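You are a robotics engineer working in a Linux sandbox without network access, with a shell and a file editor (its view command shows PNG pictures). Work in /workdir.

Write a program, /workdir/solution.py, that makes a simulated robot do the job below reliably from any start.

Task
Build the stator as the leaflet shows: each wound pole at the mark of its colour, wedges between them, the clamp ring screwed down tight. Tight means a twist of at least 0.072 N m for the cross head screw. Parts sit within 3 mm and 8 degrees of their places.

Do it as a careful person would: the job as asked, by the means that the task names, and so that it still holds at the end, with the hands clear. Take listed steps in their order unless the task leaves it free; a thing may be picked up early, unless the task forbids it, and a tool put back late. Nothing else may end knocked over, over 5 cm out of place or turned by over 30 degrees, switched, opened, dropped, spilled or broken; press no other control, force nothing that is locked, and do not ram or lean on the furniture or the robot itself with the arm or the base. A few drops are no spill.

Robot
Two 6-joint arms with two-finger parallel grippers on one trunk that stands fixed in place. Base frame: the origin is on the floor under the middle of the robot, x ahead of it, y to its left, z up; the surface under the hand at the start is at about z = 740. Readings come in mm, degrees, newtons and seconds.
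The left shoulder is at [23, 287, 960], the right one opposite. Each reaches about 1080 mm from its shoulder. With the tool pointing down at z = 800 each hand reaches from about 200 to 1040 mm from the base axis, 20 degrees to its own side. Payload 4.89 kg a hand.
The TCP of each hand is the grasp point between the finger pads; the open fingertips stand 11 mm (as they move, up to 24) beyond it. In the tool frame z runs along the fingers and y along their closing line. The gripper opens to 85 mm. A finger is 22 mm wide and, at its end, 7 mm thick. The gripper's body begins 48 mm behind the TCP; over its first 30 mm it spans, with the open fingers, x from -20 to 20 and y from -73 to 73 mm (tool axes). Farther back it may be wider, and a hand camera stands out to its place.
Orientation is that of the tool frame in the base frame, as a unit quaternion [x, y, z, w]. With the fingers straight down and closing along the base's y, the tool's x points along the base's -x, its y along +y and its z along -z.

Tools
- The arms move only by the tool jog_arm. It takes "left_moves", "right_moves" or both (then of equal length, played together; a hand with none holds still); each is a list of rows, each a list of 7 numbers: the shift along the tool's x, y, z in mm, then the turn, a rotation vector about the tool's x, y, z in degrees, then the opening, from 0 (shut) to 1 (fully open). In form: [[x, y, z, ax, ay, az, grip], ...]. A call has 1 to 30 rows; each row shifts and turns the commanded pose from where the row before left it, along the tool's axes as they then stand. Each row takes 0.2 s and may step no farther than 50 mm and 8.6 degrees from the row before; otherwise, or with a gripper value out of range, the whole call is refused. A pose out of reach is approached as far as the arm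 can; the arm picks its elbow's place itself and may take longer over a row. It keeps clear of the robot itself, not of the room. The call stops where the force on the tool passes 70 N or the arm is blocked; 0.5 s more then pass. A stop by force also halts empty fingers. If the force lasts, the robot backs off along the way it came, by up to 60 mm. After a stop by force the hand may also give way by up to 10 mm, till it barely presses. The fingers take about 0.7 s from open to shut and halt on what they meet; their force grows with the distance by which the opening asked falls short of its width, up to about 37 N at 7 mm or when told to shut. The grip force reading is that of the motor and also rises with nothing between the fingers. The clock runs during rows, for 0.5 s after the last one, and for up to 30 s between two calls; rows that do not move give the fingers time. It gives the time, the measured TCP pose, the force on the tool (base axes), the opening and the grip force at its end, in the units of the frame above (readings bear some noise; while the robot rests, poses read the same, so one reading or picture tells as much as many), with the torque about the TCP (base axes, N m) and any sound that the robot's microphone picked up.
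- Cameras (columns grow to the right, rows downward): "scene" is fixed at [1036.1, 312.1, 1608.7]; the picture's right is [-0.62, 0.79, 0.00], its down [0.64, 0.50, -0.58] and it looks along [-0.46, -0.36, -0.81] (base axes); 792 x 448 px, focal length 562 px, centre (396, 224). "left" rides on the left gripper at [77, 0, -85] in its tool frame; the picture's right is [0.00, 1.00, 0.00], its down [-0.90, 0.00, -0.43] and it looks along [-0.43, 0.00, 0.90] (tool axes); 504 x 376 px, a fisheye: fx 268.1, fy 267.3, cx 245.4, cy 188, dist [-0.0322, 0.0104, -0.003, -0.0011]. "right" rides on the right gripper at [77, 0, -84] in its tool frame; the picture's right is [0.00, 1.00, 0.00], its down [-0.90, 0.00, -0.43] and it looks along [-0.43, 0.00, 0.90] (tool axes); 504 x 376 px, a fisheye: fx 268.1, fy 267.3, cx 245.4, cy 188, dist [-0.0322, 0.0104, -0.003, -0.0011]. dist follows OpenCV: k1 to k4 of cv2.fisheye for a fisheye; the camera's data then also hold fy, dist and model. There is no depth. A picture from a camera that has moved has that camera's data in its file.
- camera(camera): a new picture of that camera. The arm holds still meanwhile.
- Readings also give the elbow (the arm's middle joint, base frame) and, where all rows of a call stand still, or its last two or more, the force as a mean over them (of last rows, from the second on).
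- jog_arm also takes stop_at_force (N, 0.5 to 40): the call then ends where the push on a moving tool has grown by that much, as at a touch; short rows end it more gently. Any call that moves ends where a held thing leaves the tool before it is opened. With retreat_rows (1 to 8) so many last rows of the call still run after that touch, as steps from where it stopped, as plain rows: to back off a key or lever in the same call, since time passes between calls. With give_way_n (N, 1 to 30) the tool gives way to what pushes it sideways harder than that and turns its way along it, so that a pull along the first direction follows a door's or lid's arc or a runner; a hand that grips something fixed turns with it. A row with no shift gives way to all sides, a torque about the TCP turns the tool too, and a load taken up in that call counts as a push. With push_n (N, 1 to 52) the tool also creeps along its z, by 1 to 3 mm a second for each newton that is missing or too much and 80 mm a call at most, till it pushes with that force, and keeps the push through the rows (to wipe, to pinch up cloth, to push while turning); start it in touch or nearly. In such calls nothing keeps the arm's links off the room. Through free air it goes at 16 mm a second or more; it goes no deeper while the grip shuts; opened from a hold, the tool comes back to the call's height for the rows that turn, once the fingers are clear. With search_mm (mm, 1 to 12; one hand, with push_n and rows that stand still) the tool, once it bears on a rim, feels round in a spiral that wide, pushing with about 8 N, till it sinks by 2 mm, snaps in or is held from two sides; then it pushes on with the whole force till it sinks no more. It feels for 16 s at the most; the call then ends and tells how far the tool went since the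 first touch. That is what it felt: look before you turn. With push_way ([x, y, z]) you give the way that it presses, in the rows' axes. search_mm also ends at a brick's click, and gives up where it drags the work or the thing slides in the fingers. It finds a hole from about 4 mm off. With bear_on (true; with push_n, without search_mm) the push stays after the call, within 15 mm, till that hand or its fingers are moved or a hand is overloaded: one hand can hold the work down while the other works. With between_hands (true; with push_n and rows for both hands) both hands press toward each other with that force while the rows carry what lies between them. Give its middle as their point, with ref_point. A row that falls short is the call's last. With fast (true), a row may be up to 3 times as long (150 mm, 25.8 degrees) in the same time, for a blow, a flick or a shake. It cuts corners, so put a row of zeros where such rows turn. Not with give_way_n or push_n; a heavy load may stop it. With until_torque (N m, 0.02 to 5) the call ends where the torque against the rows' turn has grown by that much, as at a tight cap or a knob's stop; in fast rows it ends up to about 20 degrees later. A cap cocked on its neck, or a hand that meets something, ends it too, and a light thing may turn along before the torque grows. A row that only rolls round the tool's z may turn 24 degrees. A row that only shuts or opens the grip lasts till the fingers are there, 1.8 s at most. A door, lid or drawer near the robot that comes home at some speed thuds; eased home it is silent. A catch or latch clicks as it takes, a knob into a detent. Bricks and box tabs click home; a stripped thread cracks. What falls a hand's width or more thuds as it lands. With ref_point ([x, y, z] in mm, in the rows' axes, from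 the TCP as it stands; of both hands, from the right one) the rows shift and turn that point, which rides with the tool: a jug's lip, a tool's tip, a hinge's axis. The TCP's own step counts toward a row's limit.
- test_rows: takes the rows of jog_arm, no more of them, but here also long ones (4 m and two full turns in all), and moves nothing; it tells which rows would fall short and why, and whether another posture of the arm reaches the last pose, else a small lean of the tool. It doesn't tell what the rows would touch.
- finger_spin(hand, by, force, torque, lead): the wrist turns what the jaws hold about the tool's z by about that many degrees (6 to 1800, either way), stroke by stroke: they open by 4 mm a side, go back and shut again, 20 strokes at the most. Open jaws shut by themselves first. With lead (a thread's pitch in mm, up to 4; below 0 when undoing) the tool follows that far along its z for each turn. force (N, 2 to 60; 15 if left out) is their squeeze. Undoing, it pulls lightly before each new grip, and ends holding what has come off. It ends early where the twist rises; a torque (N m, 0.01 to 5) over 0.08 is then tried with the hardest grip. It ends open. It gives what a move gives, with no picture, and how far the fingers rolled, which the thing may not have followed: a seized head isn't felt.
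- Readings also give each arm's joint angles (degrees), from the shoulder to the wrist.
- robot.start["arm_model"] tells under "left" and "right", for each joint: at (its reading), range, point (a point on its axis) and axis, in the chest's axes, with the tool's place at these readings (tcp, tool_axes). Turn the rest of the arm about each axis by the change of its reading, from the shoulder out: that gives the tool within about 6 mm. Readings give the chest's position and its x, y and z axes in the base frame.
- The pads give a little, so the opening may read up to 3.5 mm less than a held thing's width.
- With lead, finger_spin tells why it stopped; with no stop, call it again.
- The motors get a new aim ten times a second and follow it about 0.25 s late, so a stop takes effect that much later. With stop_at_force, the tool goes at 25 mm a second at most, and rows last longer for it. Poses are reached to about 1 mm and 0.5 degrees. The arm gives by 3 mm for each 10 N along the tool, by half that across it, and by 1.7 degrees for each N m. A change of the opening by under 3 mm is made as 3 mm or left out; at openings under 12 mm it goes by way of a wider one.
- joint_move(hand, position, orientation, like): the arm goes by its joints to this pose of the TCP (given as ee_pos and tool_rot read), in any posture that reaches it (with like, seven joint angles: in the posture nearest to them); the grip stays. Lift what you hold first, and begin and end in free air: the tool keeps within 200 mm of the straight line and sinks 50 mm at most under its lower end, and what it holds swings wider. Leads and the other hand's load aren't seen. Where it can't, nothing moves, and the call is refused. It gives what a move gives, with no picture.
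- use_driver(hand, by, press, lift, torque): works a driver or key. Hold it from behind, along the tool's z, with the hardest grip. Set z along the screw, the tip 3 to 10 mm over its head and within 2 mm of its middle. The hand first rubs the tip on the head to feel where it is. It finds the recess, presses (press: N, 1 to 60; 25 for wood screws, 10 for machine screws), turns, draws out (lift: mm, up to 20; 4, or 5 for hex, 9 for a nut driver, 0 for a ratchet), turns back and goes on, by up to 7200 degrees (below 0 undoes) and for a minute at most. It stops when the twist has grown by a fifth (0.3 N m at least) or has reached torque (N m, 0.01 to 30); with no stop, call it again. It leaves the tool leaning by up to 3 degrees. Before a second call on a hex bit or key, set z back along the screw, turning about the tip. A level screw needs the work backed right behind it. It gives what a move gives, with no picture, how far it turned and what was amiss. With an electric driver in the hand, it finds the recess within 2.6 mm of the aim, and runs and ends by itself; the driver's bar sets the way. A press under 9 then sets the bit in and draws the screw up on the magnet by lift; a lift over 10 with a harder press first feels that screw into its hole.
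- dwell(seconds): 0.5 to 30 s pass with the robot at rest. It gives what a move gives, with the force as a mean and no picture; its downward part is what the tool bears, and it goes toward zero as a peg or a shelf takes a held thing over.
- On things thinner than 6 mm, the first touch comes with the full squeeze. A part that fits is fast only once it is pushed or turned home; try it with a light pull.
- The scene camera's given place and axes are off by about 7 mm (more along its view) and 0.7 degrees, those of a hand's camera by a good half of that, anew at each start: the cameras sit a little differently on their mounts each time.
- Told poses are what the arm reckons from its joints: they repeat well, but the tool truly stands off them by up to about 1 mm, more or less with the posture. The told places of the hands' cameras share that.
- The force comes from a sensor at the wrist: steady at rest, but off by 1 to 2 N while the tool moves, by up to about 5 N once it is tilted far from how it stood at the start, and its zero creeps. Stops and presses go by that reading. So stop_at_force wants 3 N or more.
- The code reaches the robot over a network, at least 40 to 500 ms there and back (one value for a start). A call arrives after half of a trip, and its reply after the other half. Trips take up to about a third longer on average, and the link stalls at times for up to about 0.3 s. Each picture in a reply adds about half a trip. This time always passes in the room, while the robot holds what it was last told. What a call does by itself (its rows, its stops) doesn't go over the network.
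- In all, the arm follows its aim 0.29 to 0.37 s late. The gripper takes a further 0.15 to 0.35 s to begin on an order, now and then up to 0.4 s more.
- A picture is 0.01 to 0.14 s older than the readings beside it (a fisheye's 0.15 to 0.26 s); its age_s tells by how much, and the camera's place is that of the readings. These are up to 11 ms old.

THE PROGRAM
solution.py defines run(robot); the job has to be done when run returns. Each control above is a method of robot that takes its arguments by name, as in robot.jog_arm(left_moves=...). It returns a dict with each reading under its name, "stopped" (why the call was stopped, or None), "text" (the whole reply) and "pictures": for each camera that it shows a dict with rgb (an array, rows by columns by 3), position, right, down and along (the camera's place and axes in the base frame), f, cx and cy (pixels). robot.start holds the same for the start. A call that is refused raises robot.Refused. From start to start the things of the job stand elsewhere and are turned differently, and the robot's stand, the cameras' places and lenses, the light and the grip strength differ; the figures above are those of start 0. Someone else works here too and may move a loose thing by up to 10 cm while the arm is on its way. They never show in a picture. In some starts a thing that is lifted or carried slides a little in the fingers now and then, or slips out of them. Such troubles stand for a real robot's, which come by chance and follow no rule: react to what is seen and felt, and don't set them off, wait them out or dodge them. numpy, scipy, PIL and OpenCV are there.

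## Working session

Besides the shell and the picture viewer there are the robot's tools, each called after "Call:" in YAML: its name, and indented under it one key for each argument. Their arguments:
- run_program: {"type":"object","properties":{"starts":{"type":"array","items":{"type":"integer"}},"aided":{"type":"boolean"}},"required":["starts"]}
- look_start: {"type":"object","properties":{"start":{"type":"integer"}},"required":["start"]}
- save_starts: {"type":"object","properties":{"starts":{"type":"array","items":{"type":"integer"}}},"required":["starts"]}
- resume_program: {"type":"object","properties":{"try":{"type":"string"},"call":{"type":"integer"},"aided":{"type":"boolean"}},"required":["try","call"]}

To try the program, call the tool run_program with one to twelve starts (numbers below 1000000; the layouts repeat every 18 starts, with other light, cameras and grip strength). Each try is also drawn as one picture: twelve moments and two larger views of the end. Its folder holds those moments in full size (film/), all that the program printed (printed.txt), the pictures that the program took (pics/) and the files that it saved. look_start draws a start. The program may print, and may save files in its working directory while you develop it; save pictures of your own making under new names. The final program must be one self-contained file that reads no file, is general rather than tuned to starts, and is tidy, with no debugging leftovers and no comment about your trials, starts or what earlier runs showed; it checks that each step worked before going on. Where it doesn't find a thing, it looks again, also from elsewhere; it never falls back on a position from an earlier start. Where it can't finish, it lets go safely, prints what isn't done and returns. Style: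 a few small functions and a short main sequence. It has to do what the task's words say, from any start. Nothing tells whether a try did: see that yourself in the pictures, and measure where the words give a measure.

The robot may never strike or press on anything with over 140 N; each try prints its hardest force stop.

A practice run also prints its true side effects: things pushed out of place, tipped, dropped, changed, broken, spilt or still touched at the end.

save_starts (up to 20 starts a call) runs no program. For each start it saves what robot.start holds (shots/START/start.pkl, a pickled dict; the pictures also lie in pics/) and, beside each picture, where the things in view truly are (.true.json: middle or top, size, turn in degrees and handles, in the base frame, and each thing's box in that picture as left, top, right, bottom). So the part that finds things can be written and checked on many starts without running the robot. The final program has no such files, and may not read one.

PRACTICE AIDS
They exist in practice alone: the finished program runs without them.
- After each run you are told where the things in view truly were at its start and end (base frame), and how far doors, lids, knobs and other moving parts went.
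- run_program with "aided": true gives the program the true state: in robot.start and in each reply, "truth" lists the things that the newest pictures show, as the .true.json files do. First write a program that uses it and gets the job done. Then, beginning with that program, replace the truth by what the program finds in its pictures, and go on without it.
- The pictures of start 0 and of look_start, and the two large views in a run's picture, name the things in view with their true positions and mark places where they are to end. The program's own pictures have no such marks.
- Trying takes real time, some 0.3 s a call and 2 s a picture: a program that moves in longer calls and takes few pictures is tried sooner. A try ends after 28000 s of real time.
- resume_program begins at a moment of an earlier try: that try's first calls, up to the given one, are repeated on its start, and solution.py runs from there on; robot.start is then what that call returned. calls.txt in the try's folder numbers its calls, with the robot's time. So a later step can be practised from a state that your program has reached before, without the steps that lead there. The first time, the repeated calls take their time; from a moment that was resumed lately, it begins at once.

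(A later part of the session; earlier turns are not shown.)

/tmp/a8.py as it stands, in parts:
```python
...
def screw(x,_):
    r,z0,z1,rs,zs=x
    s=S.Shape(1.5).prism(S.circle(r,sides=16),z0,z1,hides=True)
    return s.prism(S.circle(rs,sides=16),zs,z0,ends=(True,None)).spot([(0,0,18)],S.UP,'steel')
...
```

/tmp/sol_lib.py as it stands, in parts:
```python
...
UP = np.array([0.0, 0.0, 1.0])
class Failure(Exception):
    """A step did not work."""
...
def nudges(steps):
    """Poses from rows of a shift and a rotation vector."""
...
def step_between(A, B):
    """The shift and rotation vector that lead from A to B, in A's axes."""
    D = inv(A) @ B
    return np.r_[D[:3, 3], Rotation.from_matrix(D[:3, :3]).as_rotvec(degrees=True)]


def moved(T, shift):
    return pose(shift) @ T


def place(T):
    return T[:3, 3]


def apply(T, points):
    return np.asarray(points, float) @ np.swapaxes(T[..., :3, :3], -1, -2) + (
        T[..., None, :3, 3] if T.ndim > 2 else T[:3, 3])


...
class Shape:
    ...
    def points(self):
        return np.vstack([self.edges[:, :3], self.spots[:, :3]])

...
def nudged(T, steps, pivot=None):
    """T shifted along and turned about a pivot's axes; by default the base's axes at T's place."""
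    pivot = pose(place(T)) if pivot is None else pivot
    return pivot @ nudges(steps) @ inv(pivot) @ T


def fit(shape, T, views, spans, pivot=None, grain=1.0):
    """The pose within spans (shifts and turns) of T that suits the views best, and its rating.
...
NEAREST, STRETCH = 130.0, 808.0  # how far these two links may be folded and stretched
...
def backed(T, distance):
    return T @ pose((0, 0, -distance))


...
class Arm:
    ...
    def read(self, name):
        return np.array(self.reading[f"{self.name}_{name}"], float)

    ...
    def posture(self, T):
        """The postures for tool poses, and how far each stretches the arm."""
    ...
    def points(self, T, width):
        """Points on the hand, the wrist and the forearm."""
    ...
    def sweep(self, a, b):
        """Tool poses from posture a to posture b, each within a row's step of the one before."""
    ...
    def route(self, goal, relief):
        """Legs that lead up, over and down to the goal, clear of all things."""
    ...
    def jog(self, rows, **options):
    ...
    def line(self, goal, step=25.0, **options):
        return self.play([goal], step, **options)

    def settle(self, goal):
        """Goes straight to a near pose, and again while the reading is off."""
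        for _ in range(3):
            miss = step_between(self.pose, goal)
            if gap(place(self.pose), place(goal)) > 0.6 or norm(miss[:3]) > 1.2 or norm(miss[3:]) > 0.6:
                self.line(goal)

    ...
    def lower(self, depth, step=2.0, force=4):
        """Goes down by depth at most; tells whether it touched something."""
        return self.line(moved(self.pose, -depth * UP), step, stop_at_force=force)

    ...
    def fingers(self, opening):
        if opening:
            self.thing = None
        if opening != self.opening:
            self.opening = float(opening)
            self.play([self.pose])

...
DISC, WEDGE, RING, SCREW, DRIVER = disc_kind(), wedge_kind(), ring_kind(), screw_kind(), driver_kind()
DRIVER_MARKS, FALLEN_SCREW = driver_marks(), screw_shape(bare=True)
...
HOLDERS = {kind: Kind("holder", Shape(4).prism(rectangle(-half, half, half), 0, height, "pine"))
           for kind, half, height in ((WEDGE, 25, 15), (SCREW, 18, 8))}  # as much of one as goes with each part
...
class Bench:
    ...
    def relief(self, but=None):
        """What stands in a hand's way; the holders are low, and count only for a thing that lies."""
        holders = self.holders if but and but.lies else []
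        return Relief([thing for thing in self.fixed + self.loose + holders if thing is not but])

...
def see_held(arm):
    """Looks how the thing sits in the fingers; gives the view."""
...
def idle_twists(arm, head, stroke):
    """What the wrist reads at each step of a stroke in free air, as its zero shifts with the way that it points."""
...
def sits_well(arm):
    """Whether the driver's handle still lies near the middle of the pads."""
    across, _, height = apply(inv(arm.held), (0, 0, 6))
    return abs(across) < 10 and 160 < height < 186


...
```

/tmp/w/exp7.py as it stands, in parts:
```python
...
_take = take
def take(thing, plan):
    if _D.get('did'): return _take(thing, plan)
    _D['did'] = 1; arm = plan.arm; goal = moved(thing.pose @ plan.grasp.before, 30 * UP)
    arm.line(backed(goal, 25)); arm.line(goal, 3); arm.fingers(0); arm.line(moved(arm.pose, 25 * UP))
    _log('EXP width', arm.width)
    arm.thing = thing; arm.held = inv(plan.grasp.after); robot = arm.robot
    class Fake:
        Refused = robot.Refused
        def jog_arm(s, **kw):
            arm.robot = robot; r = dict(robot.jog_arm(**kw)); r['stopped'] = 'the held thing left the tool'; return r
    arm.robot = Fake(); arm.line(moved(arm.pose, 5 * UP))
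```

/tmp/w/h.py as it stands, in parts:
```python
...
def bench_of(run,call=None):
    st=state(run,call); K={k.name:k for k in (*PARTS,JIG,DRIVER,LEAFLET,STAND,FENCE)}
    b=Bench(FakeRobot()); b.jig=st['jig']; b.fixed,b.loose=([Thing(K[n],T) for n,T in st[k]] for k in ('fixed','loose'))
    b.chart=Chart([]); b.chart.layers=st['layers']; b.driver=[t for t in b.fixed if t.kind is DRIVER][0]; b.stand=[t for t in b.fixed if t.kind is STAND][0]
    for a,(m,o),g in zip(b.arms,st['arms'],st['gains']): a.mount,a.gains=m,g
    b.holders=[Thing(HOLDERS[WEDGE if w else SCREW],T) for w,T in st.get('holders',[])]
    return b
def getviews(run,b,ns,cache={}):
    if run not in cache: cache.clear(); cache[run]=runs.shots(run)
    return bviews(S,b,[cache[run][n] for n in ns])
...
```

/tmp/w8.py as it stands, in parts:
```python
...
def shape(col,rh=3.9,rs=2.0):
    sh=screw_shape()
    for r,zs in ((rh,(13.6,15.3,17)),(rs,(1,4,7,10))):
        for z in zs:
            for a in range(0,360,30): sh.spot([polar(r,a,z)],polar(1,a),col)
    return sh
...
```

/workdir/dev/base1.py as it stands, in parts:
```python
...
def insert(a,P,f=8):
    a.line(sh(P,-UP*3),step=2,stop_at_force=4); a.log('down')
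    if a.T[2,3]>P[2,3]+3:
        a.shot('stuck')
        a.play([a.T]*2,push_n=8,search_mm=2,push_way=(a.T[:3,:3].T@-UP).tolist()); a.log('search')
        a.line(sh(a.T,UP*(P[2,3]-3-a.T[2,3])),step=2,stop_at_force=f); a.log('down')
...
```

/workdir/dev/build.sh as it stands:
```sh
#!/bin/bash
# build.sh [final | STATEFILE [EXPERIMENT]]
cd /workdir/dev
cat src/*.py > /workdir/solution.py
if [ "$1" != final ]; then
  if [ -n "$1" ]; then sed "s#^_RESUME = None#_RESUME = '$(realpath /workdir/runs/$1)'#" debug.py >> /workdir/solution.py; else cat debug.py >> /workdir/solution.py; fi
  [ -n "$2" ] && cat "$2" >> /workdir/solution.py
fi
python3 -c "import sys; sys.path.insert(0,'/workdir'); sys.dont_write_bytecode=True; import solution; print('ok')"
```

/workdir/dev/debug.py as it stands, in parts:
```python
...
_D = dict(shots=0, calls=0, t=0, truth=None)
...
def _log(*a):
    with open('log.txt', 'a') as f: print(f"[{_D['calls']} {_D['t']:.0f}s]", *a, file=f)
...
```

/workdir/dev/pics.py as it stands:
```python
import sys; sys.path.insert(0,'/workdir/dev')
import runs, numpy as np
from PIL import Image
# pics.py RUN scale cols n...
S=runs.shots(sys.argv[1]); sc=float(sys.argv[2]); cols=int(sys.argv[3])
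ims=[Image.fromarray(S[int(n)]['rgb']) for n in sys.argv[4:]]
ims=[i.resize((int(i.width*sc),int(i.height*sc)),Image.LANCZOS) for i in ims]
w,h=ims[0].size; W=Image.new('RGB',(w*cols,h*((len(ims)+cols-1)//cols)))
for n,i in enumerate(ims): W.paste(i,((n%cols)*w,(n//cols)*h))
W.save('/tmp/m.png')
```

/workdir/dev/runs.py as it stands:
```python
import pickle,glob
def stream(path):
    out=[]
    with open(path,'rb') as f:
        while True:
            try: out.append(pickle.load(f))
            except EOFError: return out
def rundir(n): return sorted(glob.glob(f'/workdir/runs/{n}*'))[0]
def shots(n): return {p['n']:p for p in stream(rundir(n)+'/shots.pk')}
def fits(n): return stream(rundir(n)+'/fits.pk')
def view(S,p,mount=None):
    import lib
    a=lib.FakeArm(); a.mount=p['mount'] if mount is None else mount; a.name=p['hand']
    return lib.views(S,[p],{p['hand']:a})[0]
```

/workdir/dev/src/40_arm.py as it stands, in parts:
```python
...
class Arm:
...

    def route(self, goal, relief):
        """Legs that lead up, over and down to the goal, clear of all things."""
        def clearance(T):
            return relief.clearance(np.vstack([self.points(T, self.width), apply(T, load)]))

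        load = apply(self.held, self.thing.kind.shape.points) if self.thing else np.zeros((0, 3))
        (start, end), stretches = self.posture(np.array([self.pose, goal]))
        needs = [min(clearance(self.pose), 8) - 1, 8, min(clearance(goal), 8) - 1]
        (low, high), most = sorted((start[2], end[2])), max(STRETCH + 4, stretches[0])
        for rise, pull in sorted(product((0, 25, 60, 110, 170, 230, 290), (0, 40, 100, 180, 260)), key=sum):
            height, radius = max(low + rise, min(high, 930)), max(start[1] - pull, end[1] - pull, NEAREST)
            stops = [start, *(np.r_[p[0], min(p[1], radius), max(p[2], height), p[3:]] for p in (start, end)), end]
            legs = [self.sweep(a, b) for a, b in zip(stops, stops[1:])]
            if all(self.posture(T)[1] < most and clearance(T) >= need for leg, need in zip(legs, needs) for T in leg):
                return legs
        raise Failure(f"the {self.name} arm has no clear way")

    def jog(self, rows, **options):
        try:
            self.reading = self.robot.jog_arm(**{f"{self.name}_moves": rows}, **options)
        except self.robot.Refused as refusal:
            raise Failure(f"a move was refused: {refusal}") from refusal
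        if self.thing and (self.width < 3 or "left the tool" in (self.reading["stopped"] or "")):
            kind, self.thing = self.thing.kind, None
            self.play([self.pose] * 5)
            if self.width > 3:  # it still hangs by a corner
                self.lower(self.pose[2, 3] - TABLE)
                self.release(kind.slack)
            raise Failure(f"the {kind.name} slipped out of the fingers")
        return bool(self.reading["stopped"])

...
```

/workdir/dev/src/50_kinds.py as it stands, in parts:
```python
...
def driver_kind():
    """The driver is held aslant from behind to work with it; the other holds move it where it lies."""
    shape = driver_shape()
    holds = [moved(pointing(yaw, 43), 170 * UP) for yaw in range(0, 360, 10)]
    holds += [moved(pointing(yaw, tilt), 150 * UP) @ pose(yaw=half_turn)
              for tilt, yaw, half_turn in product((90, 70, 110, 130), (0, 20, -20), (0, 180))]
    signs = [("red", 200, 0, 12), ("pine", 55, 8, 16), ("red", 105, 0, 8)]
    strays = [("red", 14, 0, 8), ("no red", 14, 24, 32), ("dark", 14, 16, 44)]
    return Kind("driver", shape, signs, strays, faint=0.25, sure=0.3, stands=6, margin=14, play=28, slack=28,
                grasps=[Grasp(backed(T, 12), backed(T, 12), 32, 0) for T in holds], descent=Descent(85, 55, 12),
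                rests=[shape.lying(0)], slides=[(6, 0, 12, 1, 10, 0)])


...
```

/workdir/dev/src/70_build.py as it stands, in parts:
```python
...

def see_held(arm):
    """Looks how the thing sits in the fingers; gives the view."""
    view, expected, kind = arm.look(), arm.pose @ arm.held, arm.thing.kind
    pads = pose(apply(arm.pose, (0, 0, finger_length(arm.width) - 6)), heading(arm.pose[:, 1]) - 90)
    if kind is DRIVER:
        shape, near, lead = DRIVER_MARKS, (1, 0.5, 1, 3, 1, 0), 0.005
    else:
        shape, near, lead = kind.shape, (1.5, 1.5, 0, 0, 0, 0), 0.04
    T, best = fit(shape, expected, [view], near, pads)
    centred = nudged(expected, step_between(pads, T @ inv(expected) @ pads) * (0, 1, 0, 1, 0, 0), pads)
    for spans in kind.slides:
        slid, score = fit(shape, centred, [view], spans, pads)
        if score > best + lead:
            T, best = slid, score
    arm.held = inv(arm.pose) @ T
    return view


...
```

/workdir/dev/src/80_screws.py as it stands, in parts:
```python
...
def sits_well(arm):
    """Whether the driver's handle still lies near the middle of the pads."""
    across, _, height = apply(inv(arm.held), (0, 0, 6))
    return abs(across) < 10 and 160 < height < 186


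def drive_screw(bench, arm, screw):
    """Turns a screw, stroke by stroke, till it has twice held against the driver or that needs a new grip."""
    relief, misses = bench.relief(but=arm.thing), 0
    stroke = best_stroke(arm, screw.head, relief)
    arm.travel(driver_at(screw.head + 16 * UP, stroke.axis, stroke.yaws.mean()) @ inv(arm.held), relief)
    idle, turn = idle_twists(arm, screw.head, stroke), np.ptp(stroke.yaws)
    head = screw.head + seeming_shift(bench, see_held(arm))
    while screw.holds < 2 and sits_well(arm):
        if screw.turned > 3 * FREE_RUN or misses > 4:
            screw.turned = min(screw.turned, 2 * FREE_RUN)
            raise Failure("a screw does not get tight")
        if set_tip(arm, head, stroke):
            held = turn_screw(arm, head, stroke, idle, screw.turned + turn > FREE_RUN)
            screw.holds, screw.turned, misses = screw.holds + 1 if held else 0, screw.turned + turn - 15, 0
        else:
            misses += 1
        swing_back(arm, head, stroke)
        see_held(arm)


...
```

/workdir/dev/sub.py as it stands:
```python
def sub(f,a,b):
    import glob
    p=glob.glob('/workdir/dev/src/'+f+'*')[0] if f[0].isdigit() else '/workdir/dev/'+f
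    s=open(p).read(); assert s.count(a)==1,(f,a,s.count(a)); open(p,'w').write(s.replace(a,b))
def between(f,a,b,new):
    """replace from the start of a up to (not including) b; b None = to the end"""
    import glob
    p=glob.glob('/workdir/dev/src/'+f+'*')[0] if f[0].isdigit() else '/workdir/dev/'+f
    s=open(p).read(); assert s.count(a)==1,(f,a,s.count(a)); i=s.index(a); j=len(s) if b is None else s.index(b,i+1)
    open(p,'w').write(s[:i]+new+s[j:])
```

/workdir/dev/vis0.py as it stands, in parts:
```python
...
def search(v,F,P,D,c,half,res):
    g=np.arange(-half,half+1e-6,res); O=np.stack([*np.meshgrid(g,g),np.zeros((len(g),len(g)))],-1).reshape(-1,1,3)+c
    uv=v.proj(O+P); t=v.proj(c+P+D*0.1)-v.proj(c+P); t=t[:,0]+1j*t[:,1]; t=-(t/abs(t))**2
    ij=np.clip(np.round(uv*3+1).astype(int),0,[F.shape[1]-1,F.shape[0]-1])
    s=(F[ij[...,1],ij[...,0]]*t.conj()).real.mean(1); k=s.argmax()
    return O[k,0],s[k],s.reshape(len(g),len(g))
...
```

View /tmp/m.png

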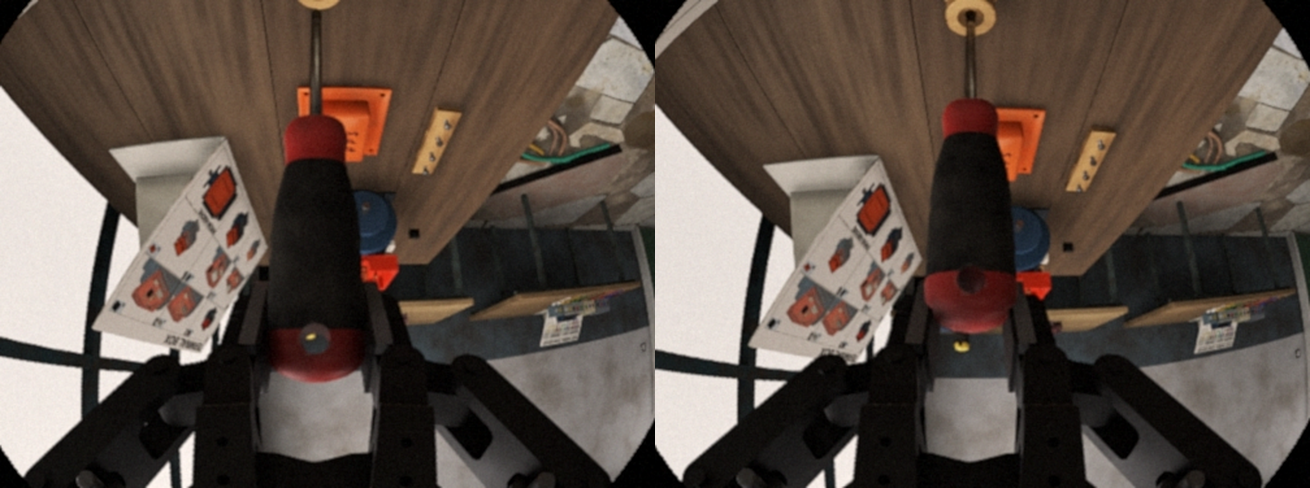

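```bash
cd /workdir/dev; cat > /tmp/w/ws2.py <<'E'
import sys; sys.path.insert(0,'/tmp/w')
from h import *
def trial(run, every):
    b=bench_of(run); F=[f for f in runs.fits(run) if 'see_held' in f['who'] and f['name']=='driver']; n=0; tt=0
    for k in range(0,len(F),2):
        f=F[k]
        if (k//2)%every and k<len(F)-4: continue
        v=getviews(run,b,f['pics'])[0]; pads=f['pivot']; exp=f['T']; T=f['R']; v.arm.mount=f['mount']
        centred = nudged(exp, step_between(pads, T @ inv(exp) @ pads) * (0, 1, 0, 1, 0, 0), pads)
        res=[]
        for spans in ((6,0,12,1,10,0),(8,0,42,1,10,0)):
            t0=time.process_time(); R,s=fit(DRIVER_MARKS,centred,[v],spans,pads); res.append((s,step_between(np.eye(4), inv(pads)@R@inv(exp)@pads)[[0,2,4]]))
        n+=1; tt+=time.process_time()-t0
        if norm(res[0][1]-res[1][1])>1.5: print(run,f['pics'],[(round(s,2),np.round(d,1).tolist()) for s,d in res])
    print(run,n,f'{tt/n:.2f}s')
for r in sys.argv[1:]: trial(r,1 if '9015' in r else 3)
E
OMP_NUM_THREADS=1 python3 /tmp/w/ws2.py 056_start9015 056_start9009 056_start8105 056_start9011 054_start8113 054_start8106; grep -E '^\[(12[89].|130.|131[01]) ' ../runs/056_start9009/log.txt | grep -v turn_screw | cut -c1-170 | tail -24
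```

```text
056_start9015 [78] [(np.float64(0.41), [-3.1, 1.2, 5.3]), (np.float64(0.54), [0.7, -32.8, -0.8])]
056_start9015 26 0.75s
056_start9009 [167] [(np.float64(0.13), [0.9, 1.9, -9.0]), (np.float64(0.27), [8.7, 37.4, -8.6])]
056_start9009 [170] [(np.float64(0.24), [2.9, 0.0, 1.2]), (np.float64(0.29), [1.5, -32.6, -2.2])]
056_start9009 [173] [(np.float64(0.26), [3.4, 8.1, -2.0]), (np.float64(0.31), [1.4, 13.1, 4.7])]
056_start9009 [176] [(np.float64(0.33), [-0.4, 12.3, -4.5]), (np.float64(0.42), [5.3, 18.1, -1.1])]
056_start9009 38 0.73s
056_start8105 19 0.79s
056_start9011 28 0.82s
054_start8113 20 0.84s
054_start8106 31 0.58s
[1293 2797s]   mv lower/jog l 30 {'stop_at_force': 4} [901.1, 198.1, 930.0] F [1.1, 0.9, -1.3] Mz -0.09 w 24.5 stopped in row 22 (left hand): the force on the tool change
[1294 2800s]   mv set_in/jog l 7  [900.8, 198.3, 992.9] F [0.6, 1.3, -2.8] Mz -0.09 w 24.5  
[1295 2800s] FIT see_held/see_held driver pic [180] 0.10->0.18 d [-0.1, 1.6, -0.6, 2.9, 0.7, 0.0] at [925.9, 207.9, 829.9] -30 
[1295 2800s] FIT see_held/see_held driver pic [180] 0.06->0.27 d [4.0, -0.0, 10.3, 0.4, -10.4, 0.0] at [957.1, 202.9, 847.2] -30 
[1295 2800s] TIP [-15.2, 7.5, 155.3] axis [7.0, -37.6] pad [-24.5, -14.2, 147.6]
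[1296 2802s]   mv set_in/jog l 2  [894.1, 197.9, 959.3] F [1.8, 1.0, -1.0] Mz -0.03 w 24.5  
[1297 2803s]   mv settle/jog l 1  [893.5, 196.8, 958.5] F [2.1, 0.0, -0.6] Mz -0.03 w 24.5  
[1298 2804s]   mv settle/jog l 1  [893.5, 197.1, 958.2] F [1.9, 0.1, -0.8] Mz -0.05 w 24.5  
[1299 2810s]   mv lower/jog l 30 {'stop_at_force': 4} [892.1, 196.6, 920.9] F [1.9, 0.0, -0.6] Mz -0.05 w 24.8 stopped in row 22 (left hand): the force on the tool change
[1300 2812s]   mv set_in/jog l 7  [892.2, 197.0, 984.6] F [0.9, 0.3, -2.2] Mz -0.03 w 24.8  
[1301 2812s] FIT see_held/see_held driver pic [181] 0.01->0.16 d [-1.2, 0.4, 1.3, -2.4, -0.7, -0.0] at [919.1, 192.0, 832.3] -30 
[1301 2812s] FIT see_held/see_held driver pic [181] 0.12->0.18 d [-1.5, 0.0, 0.3, -1.1, 6.3, -0.0] at [901.8, 192.8, 829.0] -30 
[1301 2812s] TIP [1.5, -0.3, 156.0] axis [2.7, -32.0] pad [-24.0, -15.1, 147.3]
[1302 2815s]   mv set_in/jog l 2  [893.6, 198.6, 959.2] F [0.9, 0.6, -2.0] Mz -0.04 w 24.8  
[1303 2821s]   mv lower/jog l 30 {'stop_at_force': 4} [894.6, 198.7, 909.4] F [0.9, 0.5, -1.4] Mz -0.05 w 24.5 stopped in row 27 (left hand): the force on the tool change
[1304 2823s]   mv fingers/jog l 1  [894.8, 198.5, 909.7] F [1.4, 1.4, -1.5] Mz -0.06 w 53.3  
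[1305 2824s]   mv release/jog l 2  [894.4, 198.7, 934.3] F [1.3, 1.4, -1.7] Mz -0.05 w 53.3  
[1306 2826s]   mv release/jog l 2  [889.1, 198.9, 958.9] F [1.4, 1.2, -1.7] Mz -0.07 w 53.3  
[1307 2828s]   mv fingers/jog l 1  [888.9, 198.6, 959.0] F [1.1, 1.1, -1.3] Mz -0.07 w 60.1  
[1308 2829s]   mv travel/jog l 1  [889.0, 198.6, 983.6] F [0.9, 1.1, -1.4] Mz -0.04 w 60.1  
[1309 2831s]   mv travel/jog l 5  [883.2, 204.6, 984.6] F [0.3, 1.5, -1.3] Mz -0.19 w 60.1  
[1310 2832s]   mv travel/jog l 1  [883.7, 204.4, 961.5] F [-0.5, 1.0, -1.5] Mz -0.13 w 60.1  
[1311 2832s] FIT use_driver/approach driver pic [182] -0.03->0.04 d [-5.9, 14.5, 0.0, 0.0, 0.0, 0.0] at [919.2, 211.9, 746.0] -30 
[1311 2832s] FAILURE the driver is not where it was
```

```bash
cd /workdir/dev; grep -E '^\[12(0[4-9]|1.|2.|3[0-5]) ' ../runs/056_start9009/log.txt | cut -c1-175 | head -44; python3 pics.py 056_start9009 0.9 3 166 167 168
```

```text
[1204 2616s] FIT use_driver/find_stand driver's stand pic [165] 0.15->0.43 d [-3.6, 0.6, 0.0, 0.0, 0.0, 0.0] at [925.1, 197.3, 740.0] 0 
[1205 2619s]   mv take/jog l 2  [903.0, 201.3, 942.8] F [-0.5, 1.9, -1.1] Mz -0.22 w 60.1  
[1206 2622s]   mv take/jog l 9 {'stop_at_force': 5} [921.6, 198.2, 925.3] F [-0.4, 1.8, -1.5] Mz -0.2 w 60.1  
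[1207 2623s]   mv settle/jog l 1  [920.5, 198.6, 924.3] F [-0.7, 2.2, -1.5] Mz -0.24 w 60.1  
[1208 2625s]   mv fingers/jog l 1  [920.5, 198.6, 924.3] F [-0.7, 2.1, -1.5] Mz -0.23 w 31.6  
[1209 2628s]   mv take/jog l 9  [919.9, 198.7, 1003.5] F [-0.9, 1.4, -2.6] Mz -0.16 w 24.5  
[1210 2628s] FIT see_held/see_held driver pic [166] 0.06->0.14 d [-0.7, -0.7, -0.7, -0.0, 0.3, 0.0] at [926.5, 197.1, 824.5] -30 
[1210 2628s] FIT see_held/see_held driver pic [166] 0.09->0.39 d [3.6, -0.0, 10.5, -0.0, 8.1, -0.0] at [908.6, 200.1, 837.9] -30 
[1210 2628s] TIP [121.0, -0.9, 113.6] axis [-1.5, 7.9] pad [-7.3, -1.9, 161.8]
[1211 2632s]   mv travel/jog l 8  [915.9, -79.3, 983.7] F [-1.2, 1.9, -2.5] Mz -0.23 w 26.4  
[1212 2634s]   mv idle_twists/jog l 7  [922.1, -71.3, 983.6] F [-1.9, 0.8, -2.3] Mz 0.14 w 26.4  
[1213 2636s]   mv idle_twists/jog l 2  [919.4, -71.0, 982.2] F [-2.4, 1.3, -2.8] Mz 0.08 w 26.4  
[1214 2637s]   mv idle_twists/jog l 2  [917.0, -75.2, 982.5] F [-1.2, 2.0, -2.5] Mz -0.13 w 26.4  
[1215 2639s]   mv idle_twists/jog l 2  [914.9, -77.4, 982.3] F [-1.3, 1.9, -2.4] Mz -0.18 w 26.4  
[1216 2641s]   mv idle_twists/jog l 2  [914.7, -80.0, 982.4] F [-0.5, 1.9, -2.4] Mz -0.28 w 26.4  
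[1217 2643s]   mv idle_twists/jog l 2  [914.9, -83.5, 982.4] F [-0.2, 1.8, -2.4] Mz -0.28 w 26.4  
[1218 2644s]   mv idle_twists/jog l 2  [914.7, -86.6, 982.5] F [0.3, 2.5, -2.0] Mz -0.31 w 26.0  
[1219 2646s]   mv idle_twists/jog l 2  [914.8, -87.4, 983.4] F [0.7, 2.4, -1.1] Mz -0.28 w 26.0  
[1220 2646s] FIT see_held/see_held driver pic [167] 0.03->0.07 d [0.2, 0.1, -0.1, 2.4, 0.7, -0.0] at [936.1, -86.1, 818.9] 10 
[1220 2646s] FIT see_held/see_held driver pic [167] 0.05->0.13 d [0.9, -0.0, 1.9, 0.5, -9.0, -0.0] at [958.6, -71.9, 823.8] 9 
[1220 2646s] TIP [102.4, 6.5, 130.8] axis [2.8, -0.5] pad [-7.4, -1.7, 161.4]
[1220 2646s] FIT drive_screw/seeming_shift clamp ring pic [167] 0.00->0.00 d [-1.4, -1.4, 0.0, 0.0, 0.0, 0.0] at [864.0, -92.3, 788.0] 90 | true clamp rin d[-12.5, 9.3, 0.0] y
[1221 2649s]   mv set_tip/jog l 2  [914.4, -86.9, 981.8] F [0.9, 2.6, -1.6] Mz -0.23 w 26.0  
[1222 2650s]   mv set_tip/jog l 2  [897.5, -106.2, 965.7] F [1.0, 3.1, -1.1] Mz -0.22 w 26.0  
[1223 2652s]   mv set_tip/jog l 1  [898.4, -105.8, 966.2] F [0.1, 2.9, -2.1] Mz -0.25 w 26.0  
[1224 2653s]   mv set_tip/jog l 1  [900.5, -105.3, 966.3] F [-0.8, 2.0, -1.9] Mz -0.25 w 26.0  
[1225 2654s]   mv set_tip/jog l 1  [899.3, -105.7, 966.2] F [0.1, 2.6, -2.1] Mz -0.26 w 26.0  
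[1226 2659s]   mv lower/jog l 18 {'stop_at_force': 3} [898.8, -104.8, 948.6] F [0.5, 4.1, -0.5] Mz -0.19 w 26.0  
[1227 2660s]   mv swing_back/jog l 2  [899.3, -105.2, 978.3] F [0.3, 2.2, -2.1] Mz -0.29 w 26.0  
[1228 2662s]   mv swing_back/jog l 3  [901.8, -99.8, 978.5] F [0.7, 2.0, -2.0] Mz -0.25 w 26.0  
[1229 2662s] FIT see_held/see_held driver pic [168] 0.03->0.09 d [0.4, -0.4, -0.5, -2.6, -0.7, 0.0] at [945.6, -95.0, 817.4] 11 
[1229 2662s] FIT see_held/see_held driver pic [168] 0.03->0.28 d [4.7, 0.0, -9.9, 0.7, -2.6, -0.0] at [952.5, -88.7, 808.8] 11 
[1229 2662s] TIP [102.1, 2.1, 145.2] axis [1.4, -3.3] pad [-9.1, -3.3, 172.4]
[1230 2664s]   mv set_tip/jog l 2  [901.5, -98.5, 978.2] F [0.5, 1.3, -1.6] Mz -0.15 w 26.0  
[1231 2665s]   mv set_tip/jog l 1  [892.3, -100.1, 976.7] F [0.8, 2.2, -2.6] Mz -0.24 w 26.0  
[1232 2666s]   mv set_tip/jog l 1  [891.6, -101.4, 975.8] F [1.0, 2.3, -2.4] Mz -0.24 w 26.0  
[1233 2671s]   mv lower/jog l 17 {'stop_at_force': 3} [891.1, -102.0, 959.3] F [0.1, 2.6, -0.8] Mz -0.2 w 25.7  
[1234 2672s]   mv swing_back/jog l 2  [890.9, -101.9, 989.0] F [0.6, 1.8, -2.4] Mz -0.21 w 25.7  
[1235 2674s]   mv swing_back/jog l 3  [895.7, -98.4, 988.7] F [0.0, 1.9, -1.8] Mz -0.24 w 25.7  
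```

View /tmp/m.png

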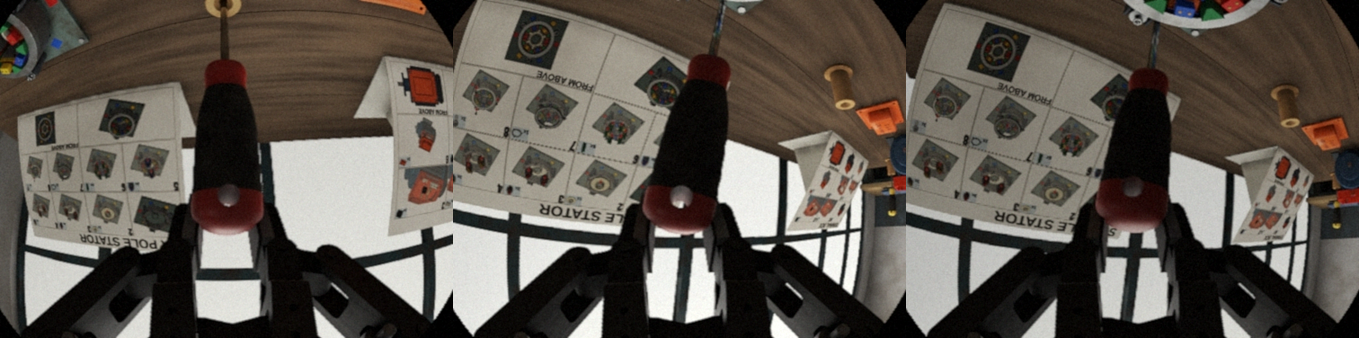

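```bash
cd /workdir/dev; cat > /tmp/w/lw.py <<'E'
import glob,re,collections
c=collections.Counter(); 
for f in sorted(glob.glob('/workdir/runs/0*/log.txt')):
    if int(f.split('/')[-2][:3])<36: continue
    L=[l for l in open(f) if ' mv ' in l]
    for a,b in zip(L,L[1:]):
        if 'mv fingers' in a and 'mv take/jog' in b:
            wa,wb=(float(re.search(r' w ([\d.]+)',x).group(1)) for x in (a,b)); pa,pb=(eval(re.search(r'(\[[-\d., ]+\]) F',x).group(1)) for x in (a,b))
            if pb[2]-pa[2]>20 and abs(pb[0]-pa[0])<3 and wa>3:
                c['n']+=1
                if wb<0.96*wa: print(f.split('/')[-2],b.split(']')[0],wa,wb,round(wb/wa,2))
print(c)
E
python3 /tmp/w/lw.py
```

```text
036_start1023 [403 756s 16.0 14.4 0.9
036_start1023 [435 820s 16.4 15.2 0.93
036_start1023 [489 924s 16.4 14.4 0.88
036_start1023 [551 1043s 16.0 15.2 0.95
036_start1023 [580 1093s 16.4 14.4 0.88
036_start1023 [666 1251s 16.4 15.2 0.93
036_start1023 [692 1296s 16.4 14.4 0.88
036_start1023 [807 1515s 16.8 14.4 0.86
036_start1023 [871 1631s 16.0 15.2 0.95
036_start1023 [907 1707s 16.0 15.2 0.95
036_start1023 [943 1784s 16.0 15.2 0.95
036_start1023 [970 1837s 16.0 14.4 0.9
044_start4032 [619 1431s 16.0 15.2 0.95
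044_start4034 [721 1624s 17.7 0.0 0.0
044_start4034 [755 1703s 17.7 0.0 0.0
044_start4034 [799 1827s 16.4 14.8 0.9
044_start4034 [842 1935s 16.1 14.8 0.92
044_start4034 [945 2188s 15.6 0.0 0.0
044_start4034 [1004 2314s 17.9 1.3 0.07
044_start4034 [1038 2393s 16.4 0.0 0.0
044_start4034 [1072 2471s 17.7 0.0 0.0
044_start4034 [1107 2552s 16.9 0.0 0.0
044_start4034 [1142 2636s 16.9 0.0 0.0
044_start4034 [1177 2728s 15.6 0.0 0.0
044_start4034 [1210 2806s 16.9 0.0 0.0
044_start4037 [760 1722s 15.9 14.4 0.91
044_start4037 [1209 2748s 13.3 0.0 0.0
044_start4043 [806 1967s 16.9 14.8 0.88
044_start4043 [961 2329s 16.4 14.8 0.9
044_start4043 [988 2393s 17.2 14.8 0.86
044_start4043 [1094 2672s 17.2 16.1 0.94
044_start4043 [1122 2740s 16.9 16.1 0.95
044_start4043 [1150 2808s 16.9 16.1 0.95
044_start4043 [1178 2875s 17.2 16.1 0.94
044_start4043 [1206 2940s 17.2 16.1 0.94
044_start4043 [1237 3010s 17.2 15.6 0.91
044_start4043 [1265 3075s 17.2 16.1 0.94
044_start4043 [1296 3143s 17.2 16.1 0.94
047_start5009 [567 1456s 16.3 14.7 0.9
047_start5009 [643 1622s 16.8 14.7 0.87
047_start5009 [690 1719s 16.8 14.7 0.87
047_start5009 [765 1898s 16.3 14.7 0.9
047_start5009 [989 2305s 9.2 8.7 0.95
049_start6004 [113 221s 12.1 0.0 0.0
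049_start6004 [453 996s 13.9 0.0 0.0
049_start6007 [436 869s 32.0 0.0 0.0
051_start7202 [362 712s 9.0 8.6 0.96
052_start7205 [703 1458s 32.4 0.0 0.0
052_start7206 [1463 3079s 30.4 20.0 0.66
052_start7214 [377 837s 13.4 12.8 0.96
054_start8113 [421 696s 32.4 24.8 0.77
056_start9009 [238 591s 13.9 0.0 0.0
056_start9009 [388 969s 16.4 14.9 0.91
056_start9009 [1209 2628s 31.6 24.5 0.78
056_start9015 [668 1184s 31.9 24.9 0.78
Counter({'n': 1004})
```

```bash
cd /workdir/dev; python3 - <<'E'
from sub import sub, between
between('70', 'def take(thing, plan):', 'def see_held', '''def lift(arm, height):
    """Lifts what the fingers have shut on; if it slides down to hang by its end, lowers it again and tells False."""
    width = arm.width
    arm.line(moved(arm.pose, height * UP), 10)
    if arm.width < 0.82 * width:
        arm.lower(height)
        return False
    return True


def take(thing, plan):
    """Grips the thing and lifts it clear of where it stood."""
    arm, grasp, goal = plan.arm, plan.grasp, thing.pose @ plan.grasp.before
    arm.fingers(grasp.width + thing.kind.play)
    arm.line(backed(goal, 25))
    touched = arm.line(goal, 3, stop_at_force=5)
    if not touched:
        arm.settle(goal)
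        if thing.lies and thing.kind in HOLDERS:  # a thin part is taken with the fingertips on the ground
            arm.lower(6, 1)
    if not touched or thing.lies and norm(place(arm.pose) - place(goal)) < 5:
        arm.fingers(0)
        if max(grasp.width - 5, 0.7 * grasp.width) < arm.width < grasp.width + 3:
            arm.thing, arm.held = thing, nudges(step_between(arm.pose, goal) * (1, 0, 1, 0, 1, 0)) @ inv(grasp.after)
            thing.pose = goal @ inv(grasp.after)
            if lift(arm, 80 if thing.kind is DRIVER else 25):
                return
    arm.fingers(grasp.width + thing.kind.play)
    arm.line(backed(arm.pose, 50))
    raise Failure(f"the fingers got no hold of the {thing.kind.name}")


''')
sub('50', "slides=[(6, 0, 12, 1, 10, 0)]", "slides=[(8, 0, 42, 1, 10, 0)]")
sub('80', '''    return abs(across) < 10 and 160 < height < 186
''', '''    return abs(across) < 10 and 160 < height < 186 and arm.width > 27
''')
sub('80', '''    idle, turn = idle_twists(arm, screw.head, stroke), np.ptp(stroke.yaws)
''', '''    check_driver(arm)
    idle, turn = idle_twists(arm, screw.head, stroke), np.ptp(stroke.yaws)
''')
sub('80', '''    see_held(arm)
    if not sits_well(arm):
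        raise Failure("the driver sits badly in the fingers")
    while screws''', '''    check_driver(arm)
    while screws''')
sub('80', '''def drive_screw(bench, arm, screw):''', '''def check_driver(arm):
    see_held(arm)
    if not sits_well(arm):
        raise Failure("the driver sits badly in the fingers")


def drive_screw(bench, arm, screw):''')
between('40', '    def route(self, goal, relief):', '    def jog(self', '''    def route(self, goal, relief):
        """Legs that lead up, over and down to the goal; only its ends may be nearer to things, or more stretched."""
        def clearance(T):
            return relief.clearance(np.vstack([self.points(T, self.width), apply(T, load)]))

        def limits(T):
            return min(clearance(T), 8) - 1, max(self.posture(T)[1] + 1, STRETCH + 4)

        load = apply(self.held, self.thing.kind.shape.points) if self.thing else np.zeros((0, 3))
        start, end = (self.posture(T)[0] for T in (self.pose, goal))
        (low, high), bounds = sorted((start[2], end[2])), [limits(self.pose), (8, STRETCH + 4), limits(goal)]
        for rise, pull in sorted(product((0, 25, 60, 110, 170, 230, 290), (0, 20, 40, 100, 180, 260)), key=sum):
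            height, radius = max(low + rise, min(high, 930)), max(start[1] - pull, end[1] - pull, NEAREST)
            stops = [start, *(np.r_[p[0], min(p[1], radius), max(p[2], height), p[3:]] for p in (start, end)), end]
            legs = [self.sweep(a, b) for a, b in zip(stops, stops[1:])]
            if all(self.posture(T)[1] < stretch and clearance(T) >= room
                   for leg, (room, stretch) in zip(legs, bounds) for T in leg):
                return legs
        raise Failure(f"the {self.name} arm has no clear way")

''')
E
./build.sh; cat /tmp/w/exp7.py; grep STATE ../runs/056_start9015/log.txt | tail -1
```

```text
ok
# takes the driver by its very top once, and pretends that it has slid there
_take = take
def take(thing, plan):
    if _D.get('did'): return _take(thing, plan)
    _D['did'] = 1; arm = plan.arm; goal = moved(thing.pose @ plan.grasp.before, 30 * UP)
    arm.line(backed(goal, 25)); arm.line(goal, 3); arm.fingers(0); arm.line(moved(arm.pose, 25 * UP))
    _log('EXP width', arm.width)
    arm.thing = thing; arm.held = inv(plan.grasp.after); robot = arm.robot
    class Fake:
        Refused = robot.Refused
        def jog_arm(s, **kw):
            arm.robot = robot; r = dict(robot.jog_arm(**kw)); r['stopped'] = 'the held thing left the tool'; return r
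    arm.robot = Fake(); arm.line(moved(arm.pose, 5 * UP))
[424 717s] STATE driver
```

```bash
cd /workdir/dev; cat > /tmp/w/exp8.py <<'E'

# takes the driver by its cap twice: once as if it slid in the lift, once as if it slid on the way
_take = take; _check = check_driver; _lift = lift
def take(thing, plan):
    _D['did'] = n = _D.get('did', 0) + 1
    if n > 2 or thing.lies: return _take(thing, plan)
    arm = plan.arm; goal = moved(thing.pose @ plan.grasp.before, 33 * UP)
    arm.line(backed(goal, 25)); arm.line(goal, 3); arm.fingers(0); _log('NOTE EXP width', arm.width)
    arm.thing = thing; arm.held = inv(plan.grasp.after)
    if n == 1:
        arm.reading = dict(arm.reading); arm.reading[arm.name + '_gripper_width'] = 32
        if not lift(arm, 47):
            arm.fingers(plan.grasp.width + thing.kind.play); arm.line(backed(arm.pose, 50)); raise Failure('no hold')
    else:
        arm.line(moved(arm.pose, 80 * UP)); _D['skip'] = 1
def check_driver(arm):
    if _D.pop('skip', 0): return
    _check(arm)
_sw = sits_well
def sits_well(arm):
    return _sys._getframe(1).f_code.co_name == 'use_driver' and _D['did'] == 2 or _sw(arm)
_t2 = turn_screw
def turn_screw(*a):
    _t2(*a); _D['ns'] = _D.get('ns', 0) + 1
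    if _D['ns'] > 1: raise KeyboardInterrupt
_run2 = run
def run(robot):
    try: _run2(robot)
    except KeyboardInterrupt: pass
E
./build.sh 056_start9015/state424.pkl /tmp/w/exp8.py
```

```text
ok
```

Call:
resume_program:
  try: "056_start9015"
  call: 424
  aided: true

```text
start 9015: the program ran to its end; ended at 901 s after 103 calls; force stops 0; side effects: st driver is still touched; picture: runs/057_start9015/film.png
truly, at the start (base frame, mm): insulating disc middle [833.0, -225.0, 749.0], turned 164.0 degrees; red wound pole middle [817.0, -115.0, 768.0], turned -18.0 degrees; yellow wound pole middle [873.0, -123.0, 768.0], turned -105.0 degrees; blue wound pole middle [949.0, -128.0, 768.0], turned -137.0 degrees; red wound pole middle [806.0, -33.0, 768.0], turned -67.0 degrees; yellow wound pole middle [844.0, 37.0, 768.0], turned -20.0 degrees; blue wound pole middle [994.0, -58.0, 768.0], turned -92.0 degrees; slot wedge middle [500.0, -44.0, 771.0], turned -90.0 degrees; slot wedge middle [450.0, -44.0, 771.0], turned -90.0 degrees; slot wedge middle [400.0, -44.0, 771.0], turned -90.0 degrees; slot wedge middle [500.0, -94.0, 771.0], turned -90.0 degrees; slot wedge middle [450.0, -94.0, 771.0], turned -90.0 degrees; slot wedge middle [400.0, -94.0, 771.0], turned -90.0 degrees; clamp ring middle [452.0, -231.0, 745.0], turned -161.0 degrees; cross head screw middle [506.0, 25.0, 753.0], turned -180.0 degrees; cross head screw middle [470.0, 25.0, 753.0], turned -180.0 degrees
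truly, at the end (base frame, mm): insulating disc middle [660.0, -164.0, 757.0], turned 165.0 degrees; red wound pole middle [617.0, -165.0, 778.0], turned -180.0 degrees; yellow wound pole middle [639.0, -202.0, 778.0], turned -120.0 degrees; blue wound pole middle [681.0, -201.0, 778.0], turned -60.0 degrees; red wound pole middle [703.0, -165.0, 778.0], turned 1.0 degrees; yellow wound pole middle [681.0, -129.0, 778.0], turned 60.0 degrees; blue wound pole middle [639.0, -128.0, 778.0], turned 120.0 degrees; slot wedge middle [660.0, -209.0, 777.0], turned -91.0 degrees; slot wedge middle [698.0, -187.0, 777.0], turned -28.0 degrees; slot wedge middle [698.0, -143.0, 777.0], turned 34.0 degrees; slot wedge middle [622.0, -188.0, 777.0], turned -150.0 degrees; slot wedge middle [621.0, -143.0, 777.0], turned 149.0 degrees; slot wedge middle [660.0, -121.0, 777.0], turned 90.0 degrees; clamp ring middle [660.0, -174.0, 793.0], turned -180.0 degrees; cross head screw middle [660.0, -241.0, 794.0], turned 149.0 degrees; cross head screw middle [594.0, -127.0, 794.0], turned 147.0 degrees
Looking again: no hold.
Looking again: the driver sits badly in the fingers.
```

```bash
cd /workdir/dev; grep -vE 'idle_twists|travel/jog l|locate|sightings' ../runs/057_start9015/log.txt | cut -c1-165 | grep -E 'NOTE|FAILURE|TIP|lower|lift|FALLEN|STROKE|approach' | head -40
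```

```text
[428 723s] FIT use_driver/approach driver pic [49] 0.45->0.49 d [-3.5, -0.6, 0.0, 0.0, 0.0, 0.0] at [946.9, -227.0, 746.0] 0 
[432 729s] NOTE EXP width 24.9
[433 731s]   mv lift/jog r 5  [939.1, -226.9, 1005.0] F [-0.2, 0.7, -1.1] Mz -0.03 w 24.9  
[434 736s]   mv lower/jog r 24 {'stop_at_force': 4} [939.6, -226.6, 959.9] F [-0.6, 1.8, 0.4] Mz -0.07 w 24.9  
[436 739s] FAILURE no hold
[455 774s] FIT use_driver/approach driver pic [57] 0.47->0.49 d [-0.6, 0.6, 0.0, 0.0, 0.0, 0.0] at [952.0, -225.3, 746.0] 0 
[459 780s] NOTE EXP width 24.9
[462 784s] TIP [133.0, -1.9, 165.8] axis [-0.9, -2.6] pad [-2.3, -1.4, 207.9]
[462 784s] FAILURE the driver sits badly in the fingers
[464 787s] TIP [132.7, -3.2, 167.0] axis [-1.0, -2.6] pad [-3.2, -0.3, 208.6]
[466 795s]   mv lower/jog r 30 {'stop_at_force': 4} [941.5, -222.8, 959.0] F [-0.4, 0.7, 0.4] Mz -0.02 w 24.9  
[467 796s]   mv lower/jog r 1 {'stop_at_force': 4} [941.3, -222.8, 958.5] F [-0.4, 1.2, 3.3] Mz -0.05 w 24.9  
[489 839s] FIT use_driver/approach driver pic [67] 0.48->0.53 d [-0.1, -0.6, 0.0, 0.0, 0.0, 0.0] at [944.7, -223.4, 746.0] 0 
[494 847s]   mv lift/jog r 9  [937.0, -223.6, 1003.8] F [-0.3, 0.7, 0.0] Mz -0.04 w 31.9  
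[495 847s] TIP [112.6, 1.0, 137.4] axis [0.3, -1.7] pad [-2.1, -0.2, 173.1]
[497 850s] TIP [113.1, 0.9, 137.0] axis [0.2, -1.7] pad [-1.6, -0.4, 173.1]
[512 869s] TIP [112.8, 1.3, 138.0] axis [0.1, -1.7] pad [-2.5, -1.0, 173.6]
[518 877s]   mv lower/jog r 17 {'stop_at_force': 3} [728.3, -130.3, 979.2] F [-0.6, -0.6, 2.7] Mz -0.19 w 31.9 stopped in row 8 (right hand): the force on the tool c
[519 883s] STROKE tip [0.2, 0.0, -1.9] -> [0.5, 2.6, -3.0]  False
[522 889s] TIP [114.8, 1.4, 137.0] axis [0.1, -0.7] pad [-3.4, -1.1, 174.1]
[526 896s]   mv lower/jog r 18 {'stop_at_force': 3} [729.5, -132.4, 979.2] F [-1.3, -0.7, 3.0] Mz -0.22 w 31.9 stopped in row 8 (right hand): the force on the tool c
[527 901s] STROKE tip [-0.4, -0.3, -2.3] -> [1.2, 0.8, -3.3]  False
```

```bash
cd /workdir/dev; cat > /tmp/w/sl.py <<'E'
import glob,re,numpy as np
n=0
for f in sorted(glob.glob('/workdir/runs/0*/log.txt')):
    L=open(f).read().splitlines(); cal=[l for l in L if ' CAL ' in l]
    if not cal or int(f.split('/')[-2][:3])<30: continue
    n+=1; jig=np.array(eval(re.search(r'CAL (\[.*?\])',cal[-1]).group(1))); seen=set()
    P=lambda x: np.array(eval(re.search(r'(\[[-\d., ]+\]) F',x).group(1)))
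    for i,l in enumerate(L):
        if 'FAILURE' in l and 'slipped' in l:
            mv=[x for x in L[:i] if ' mv ' in x]; k=max(j for j,x in enumerate(mv) if 'mv fingers' in x)
            path=[P(x) for x in mv[k:]]; d=sum(np.linalg.norm(a-b) for a,b in zip(path,path[1:])); kind=l.split('the ')[1].split(' slip')[0]
            if kind in seen and d<40: continue
            seen.add(kind); print(f.split('/')[-2],kind,'path',round(d),'from jig',round(np.linalg.norm((path[-1]-jig)[:2])),'took at',round(np.linalg.norm((path[0]-jig)[:2])),mv[-2].split()[3])
print(n)
E
python3 /tmp/w/sl.py
```

```text
031_start1023 screw path 222 from jig 142 took at 269 travel/jog
043_start2006 wedge path 112 from jig 208 took at 243 travel/jog
043_start3002 blue pole path 80 from jig 340 took at 340 take/jog
043_start3033 red pole path 114 from jig 101 took at 136 travel/jog
043_start3033 blue pole path 162 from jig 354 took at 352 take/jog
043_start3034 disc path 171 from jig 81 took at 186 travel/jog
043_start3034 driver path 3001 from jig 301 took at 290 swing_back/jog
044_start4034 wedge path 22 from jig 157 took at 157 fingers/jog
044_start4037 red pole path 135 from jig 151 took at 151 take/jog
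044_start4037 clamp ring path 25 from jig 276 took at 276 fingers/jog
045_start5010 blue pole path 257 from jig 156 took at 332 travel/jog
049_start6003 screw path 459 from jig 74 took at 295 set_in/jog
049_start6004 yellow pole path 25 from jig 269 took at 269 fingers/jog
049_start6004 yellow pole path 273 from jig 29 took at 204 travel/jog
049_start6004 yellow pole path 72 from jig 195 took at 196 take/jog
049_start6004 wedge path 25 from jig 244 took at 244 fingers/jog
049_start6007 driver path 60 from jig 288 took at 288 fingers/jog
051_start7200 wedge path 285 from jig 77 took at 270 travel/jog
052_start7205 driver path 78 from jig 287 took at 287 fingers/jog
052_start7206 driver path 54 from jig 288 took at 288 fingers/jog
054_start8105 red pole path 148 from jig 71 took at 138 travel/jog
054_start8113 driver path 50 from jig 273 took at 288 release/jog
056_start9009 wedge path 24 from jig 242 took at 242 take/jog
056_start9009 driver path 213 from jig 166 took at 294 travel/jog
056_start9015 driver path 475 from jig 74 took at 284 idle_twists/jog
49
```

```bash
cd /workdir/dev; ./build.sh; cp -r src /tmp/src_058
```

```text
ok
```

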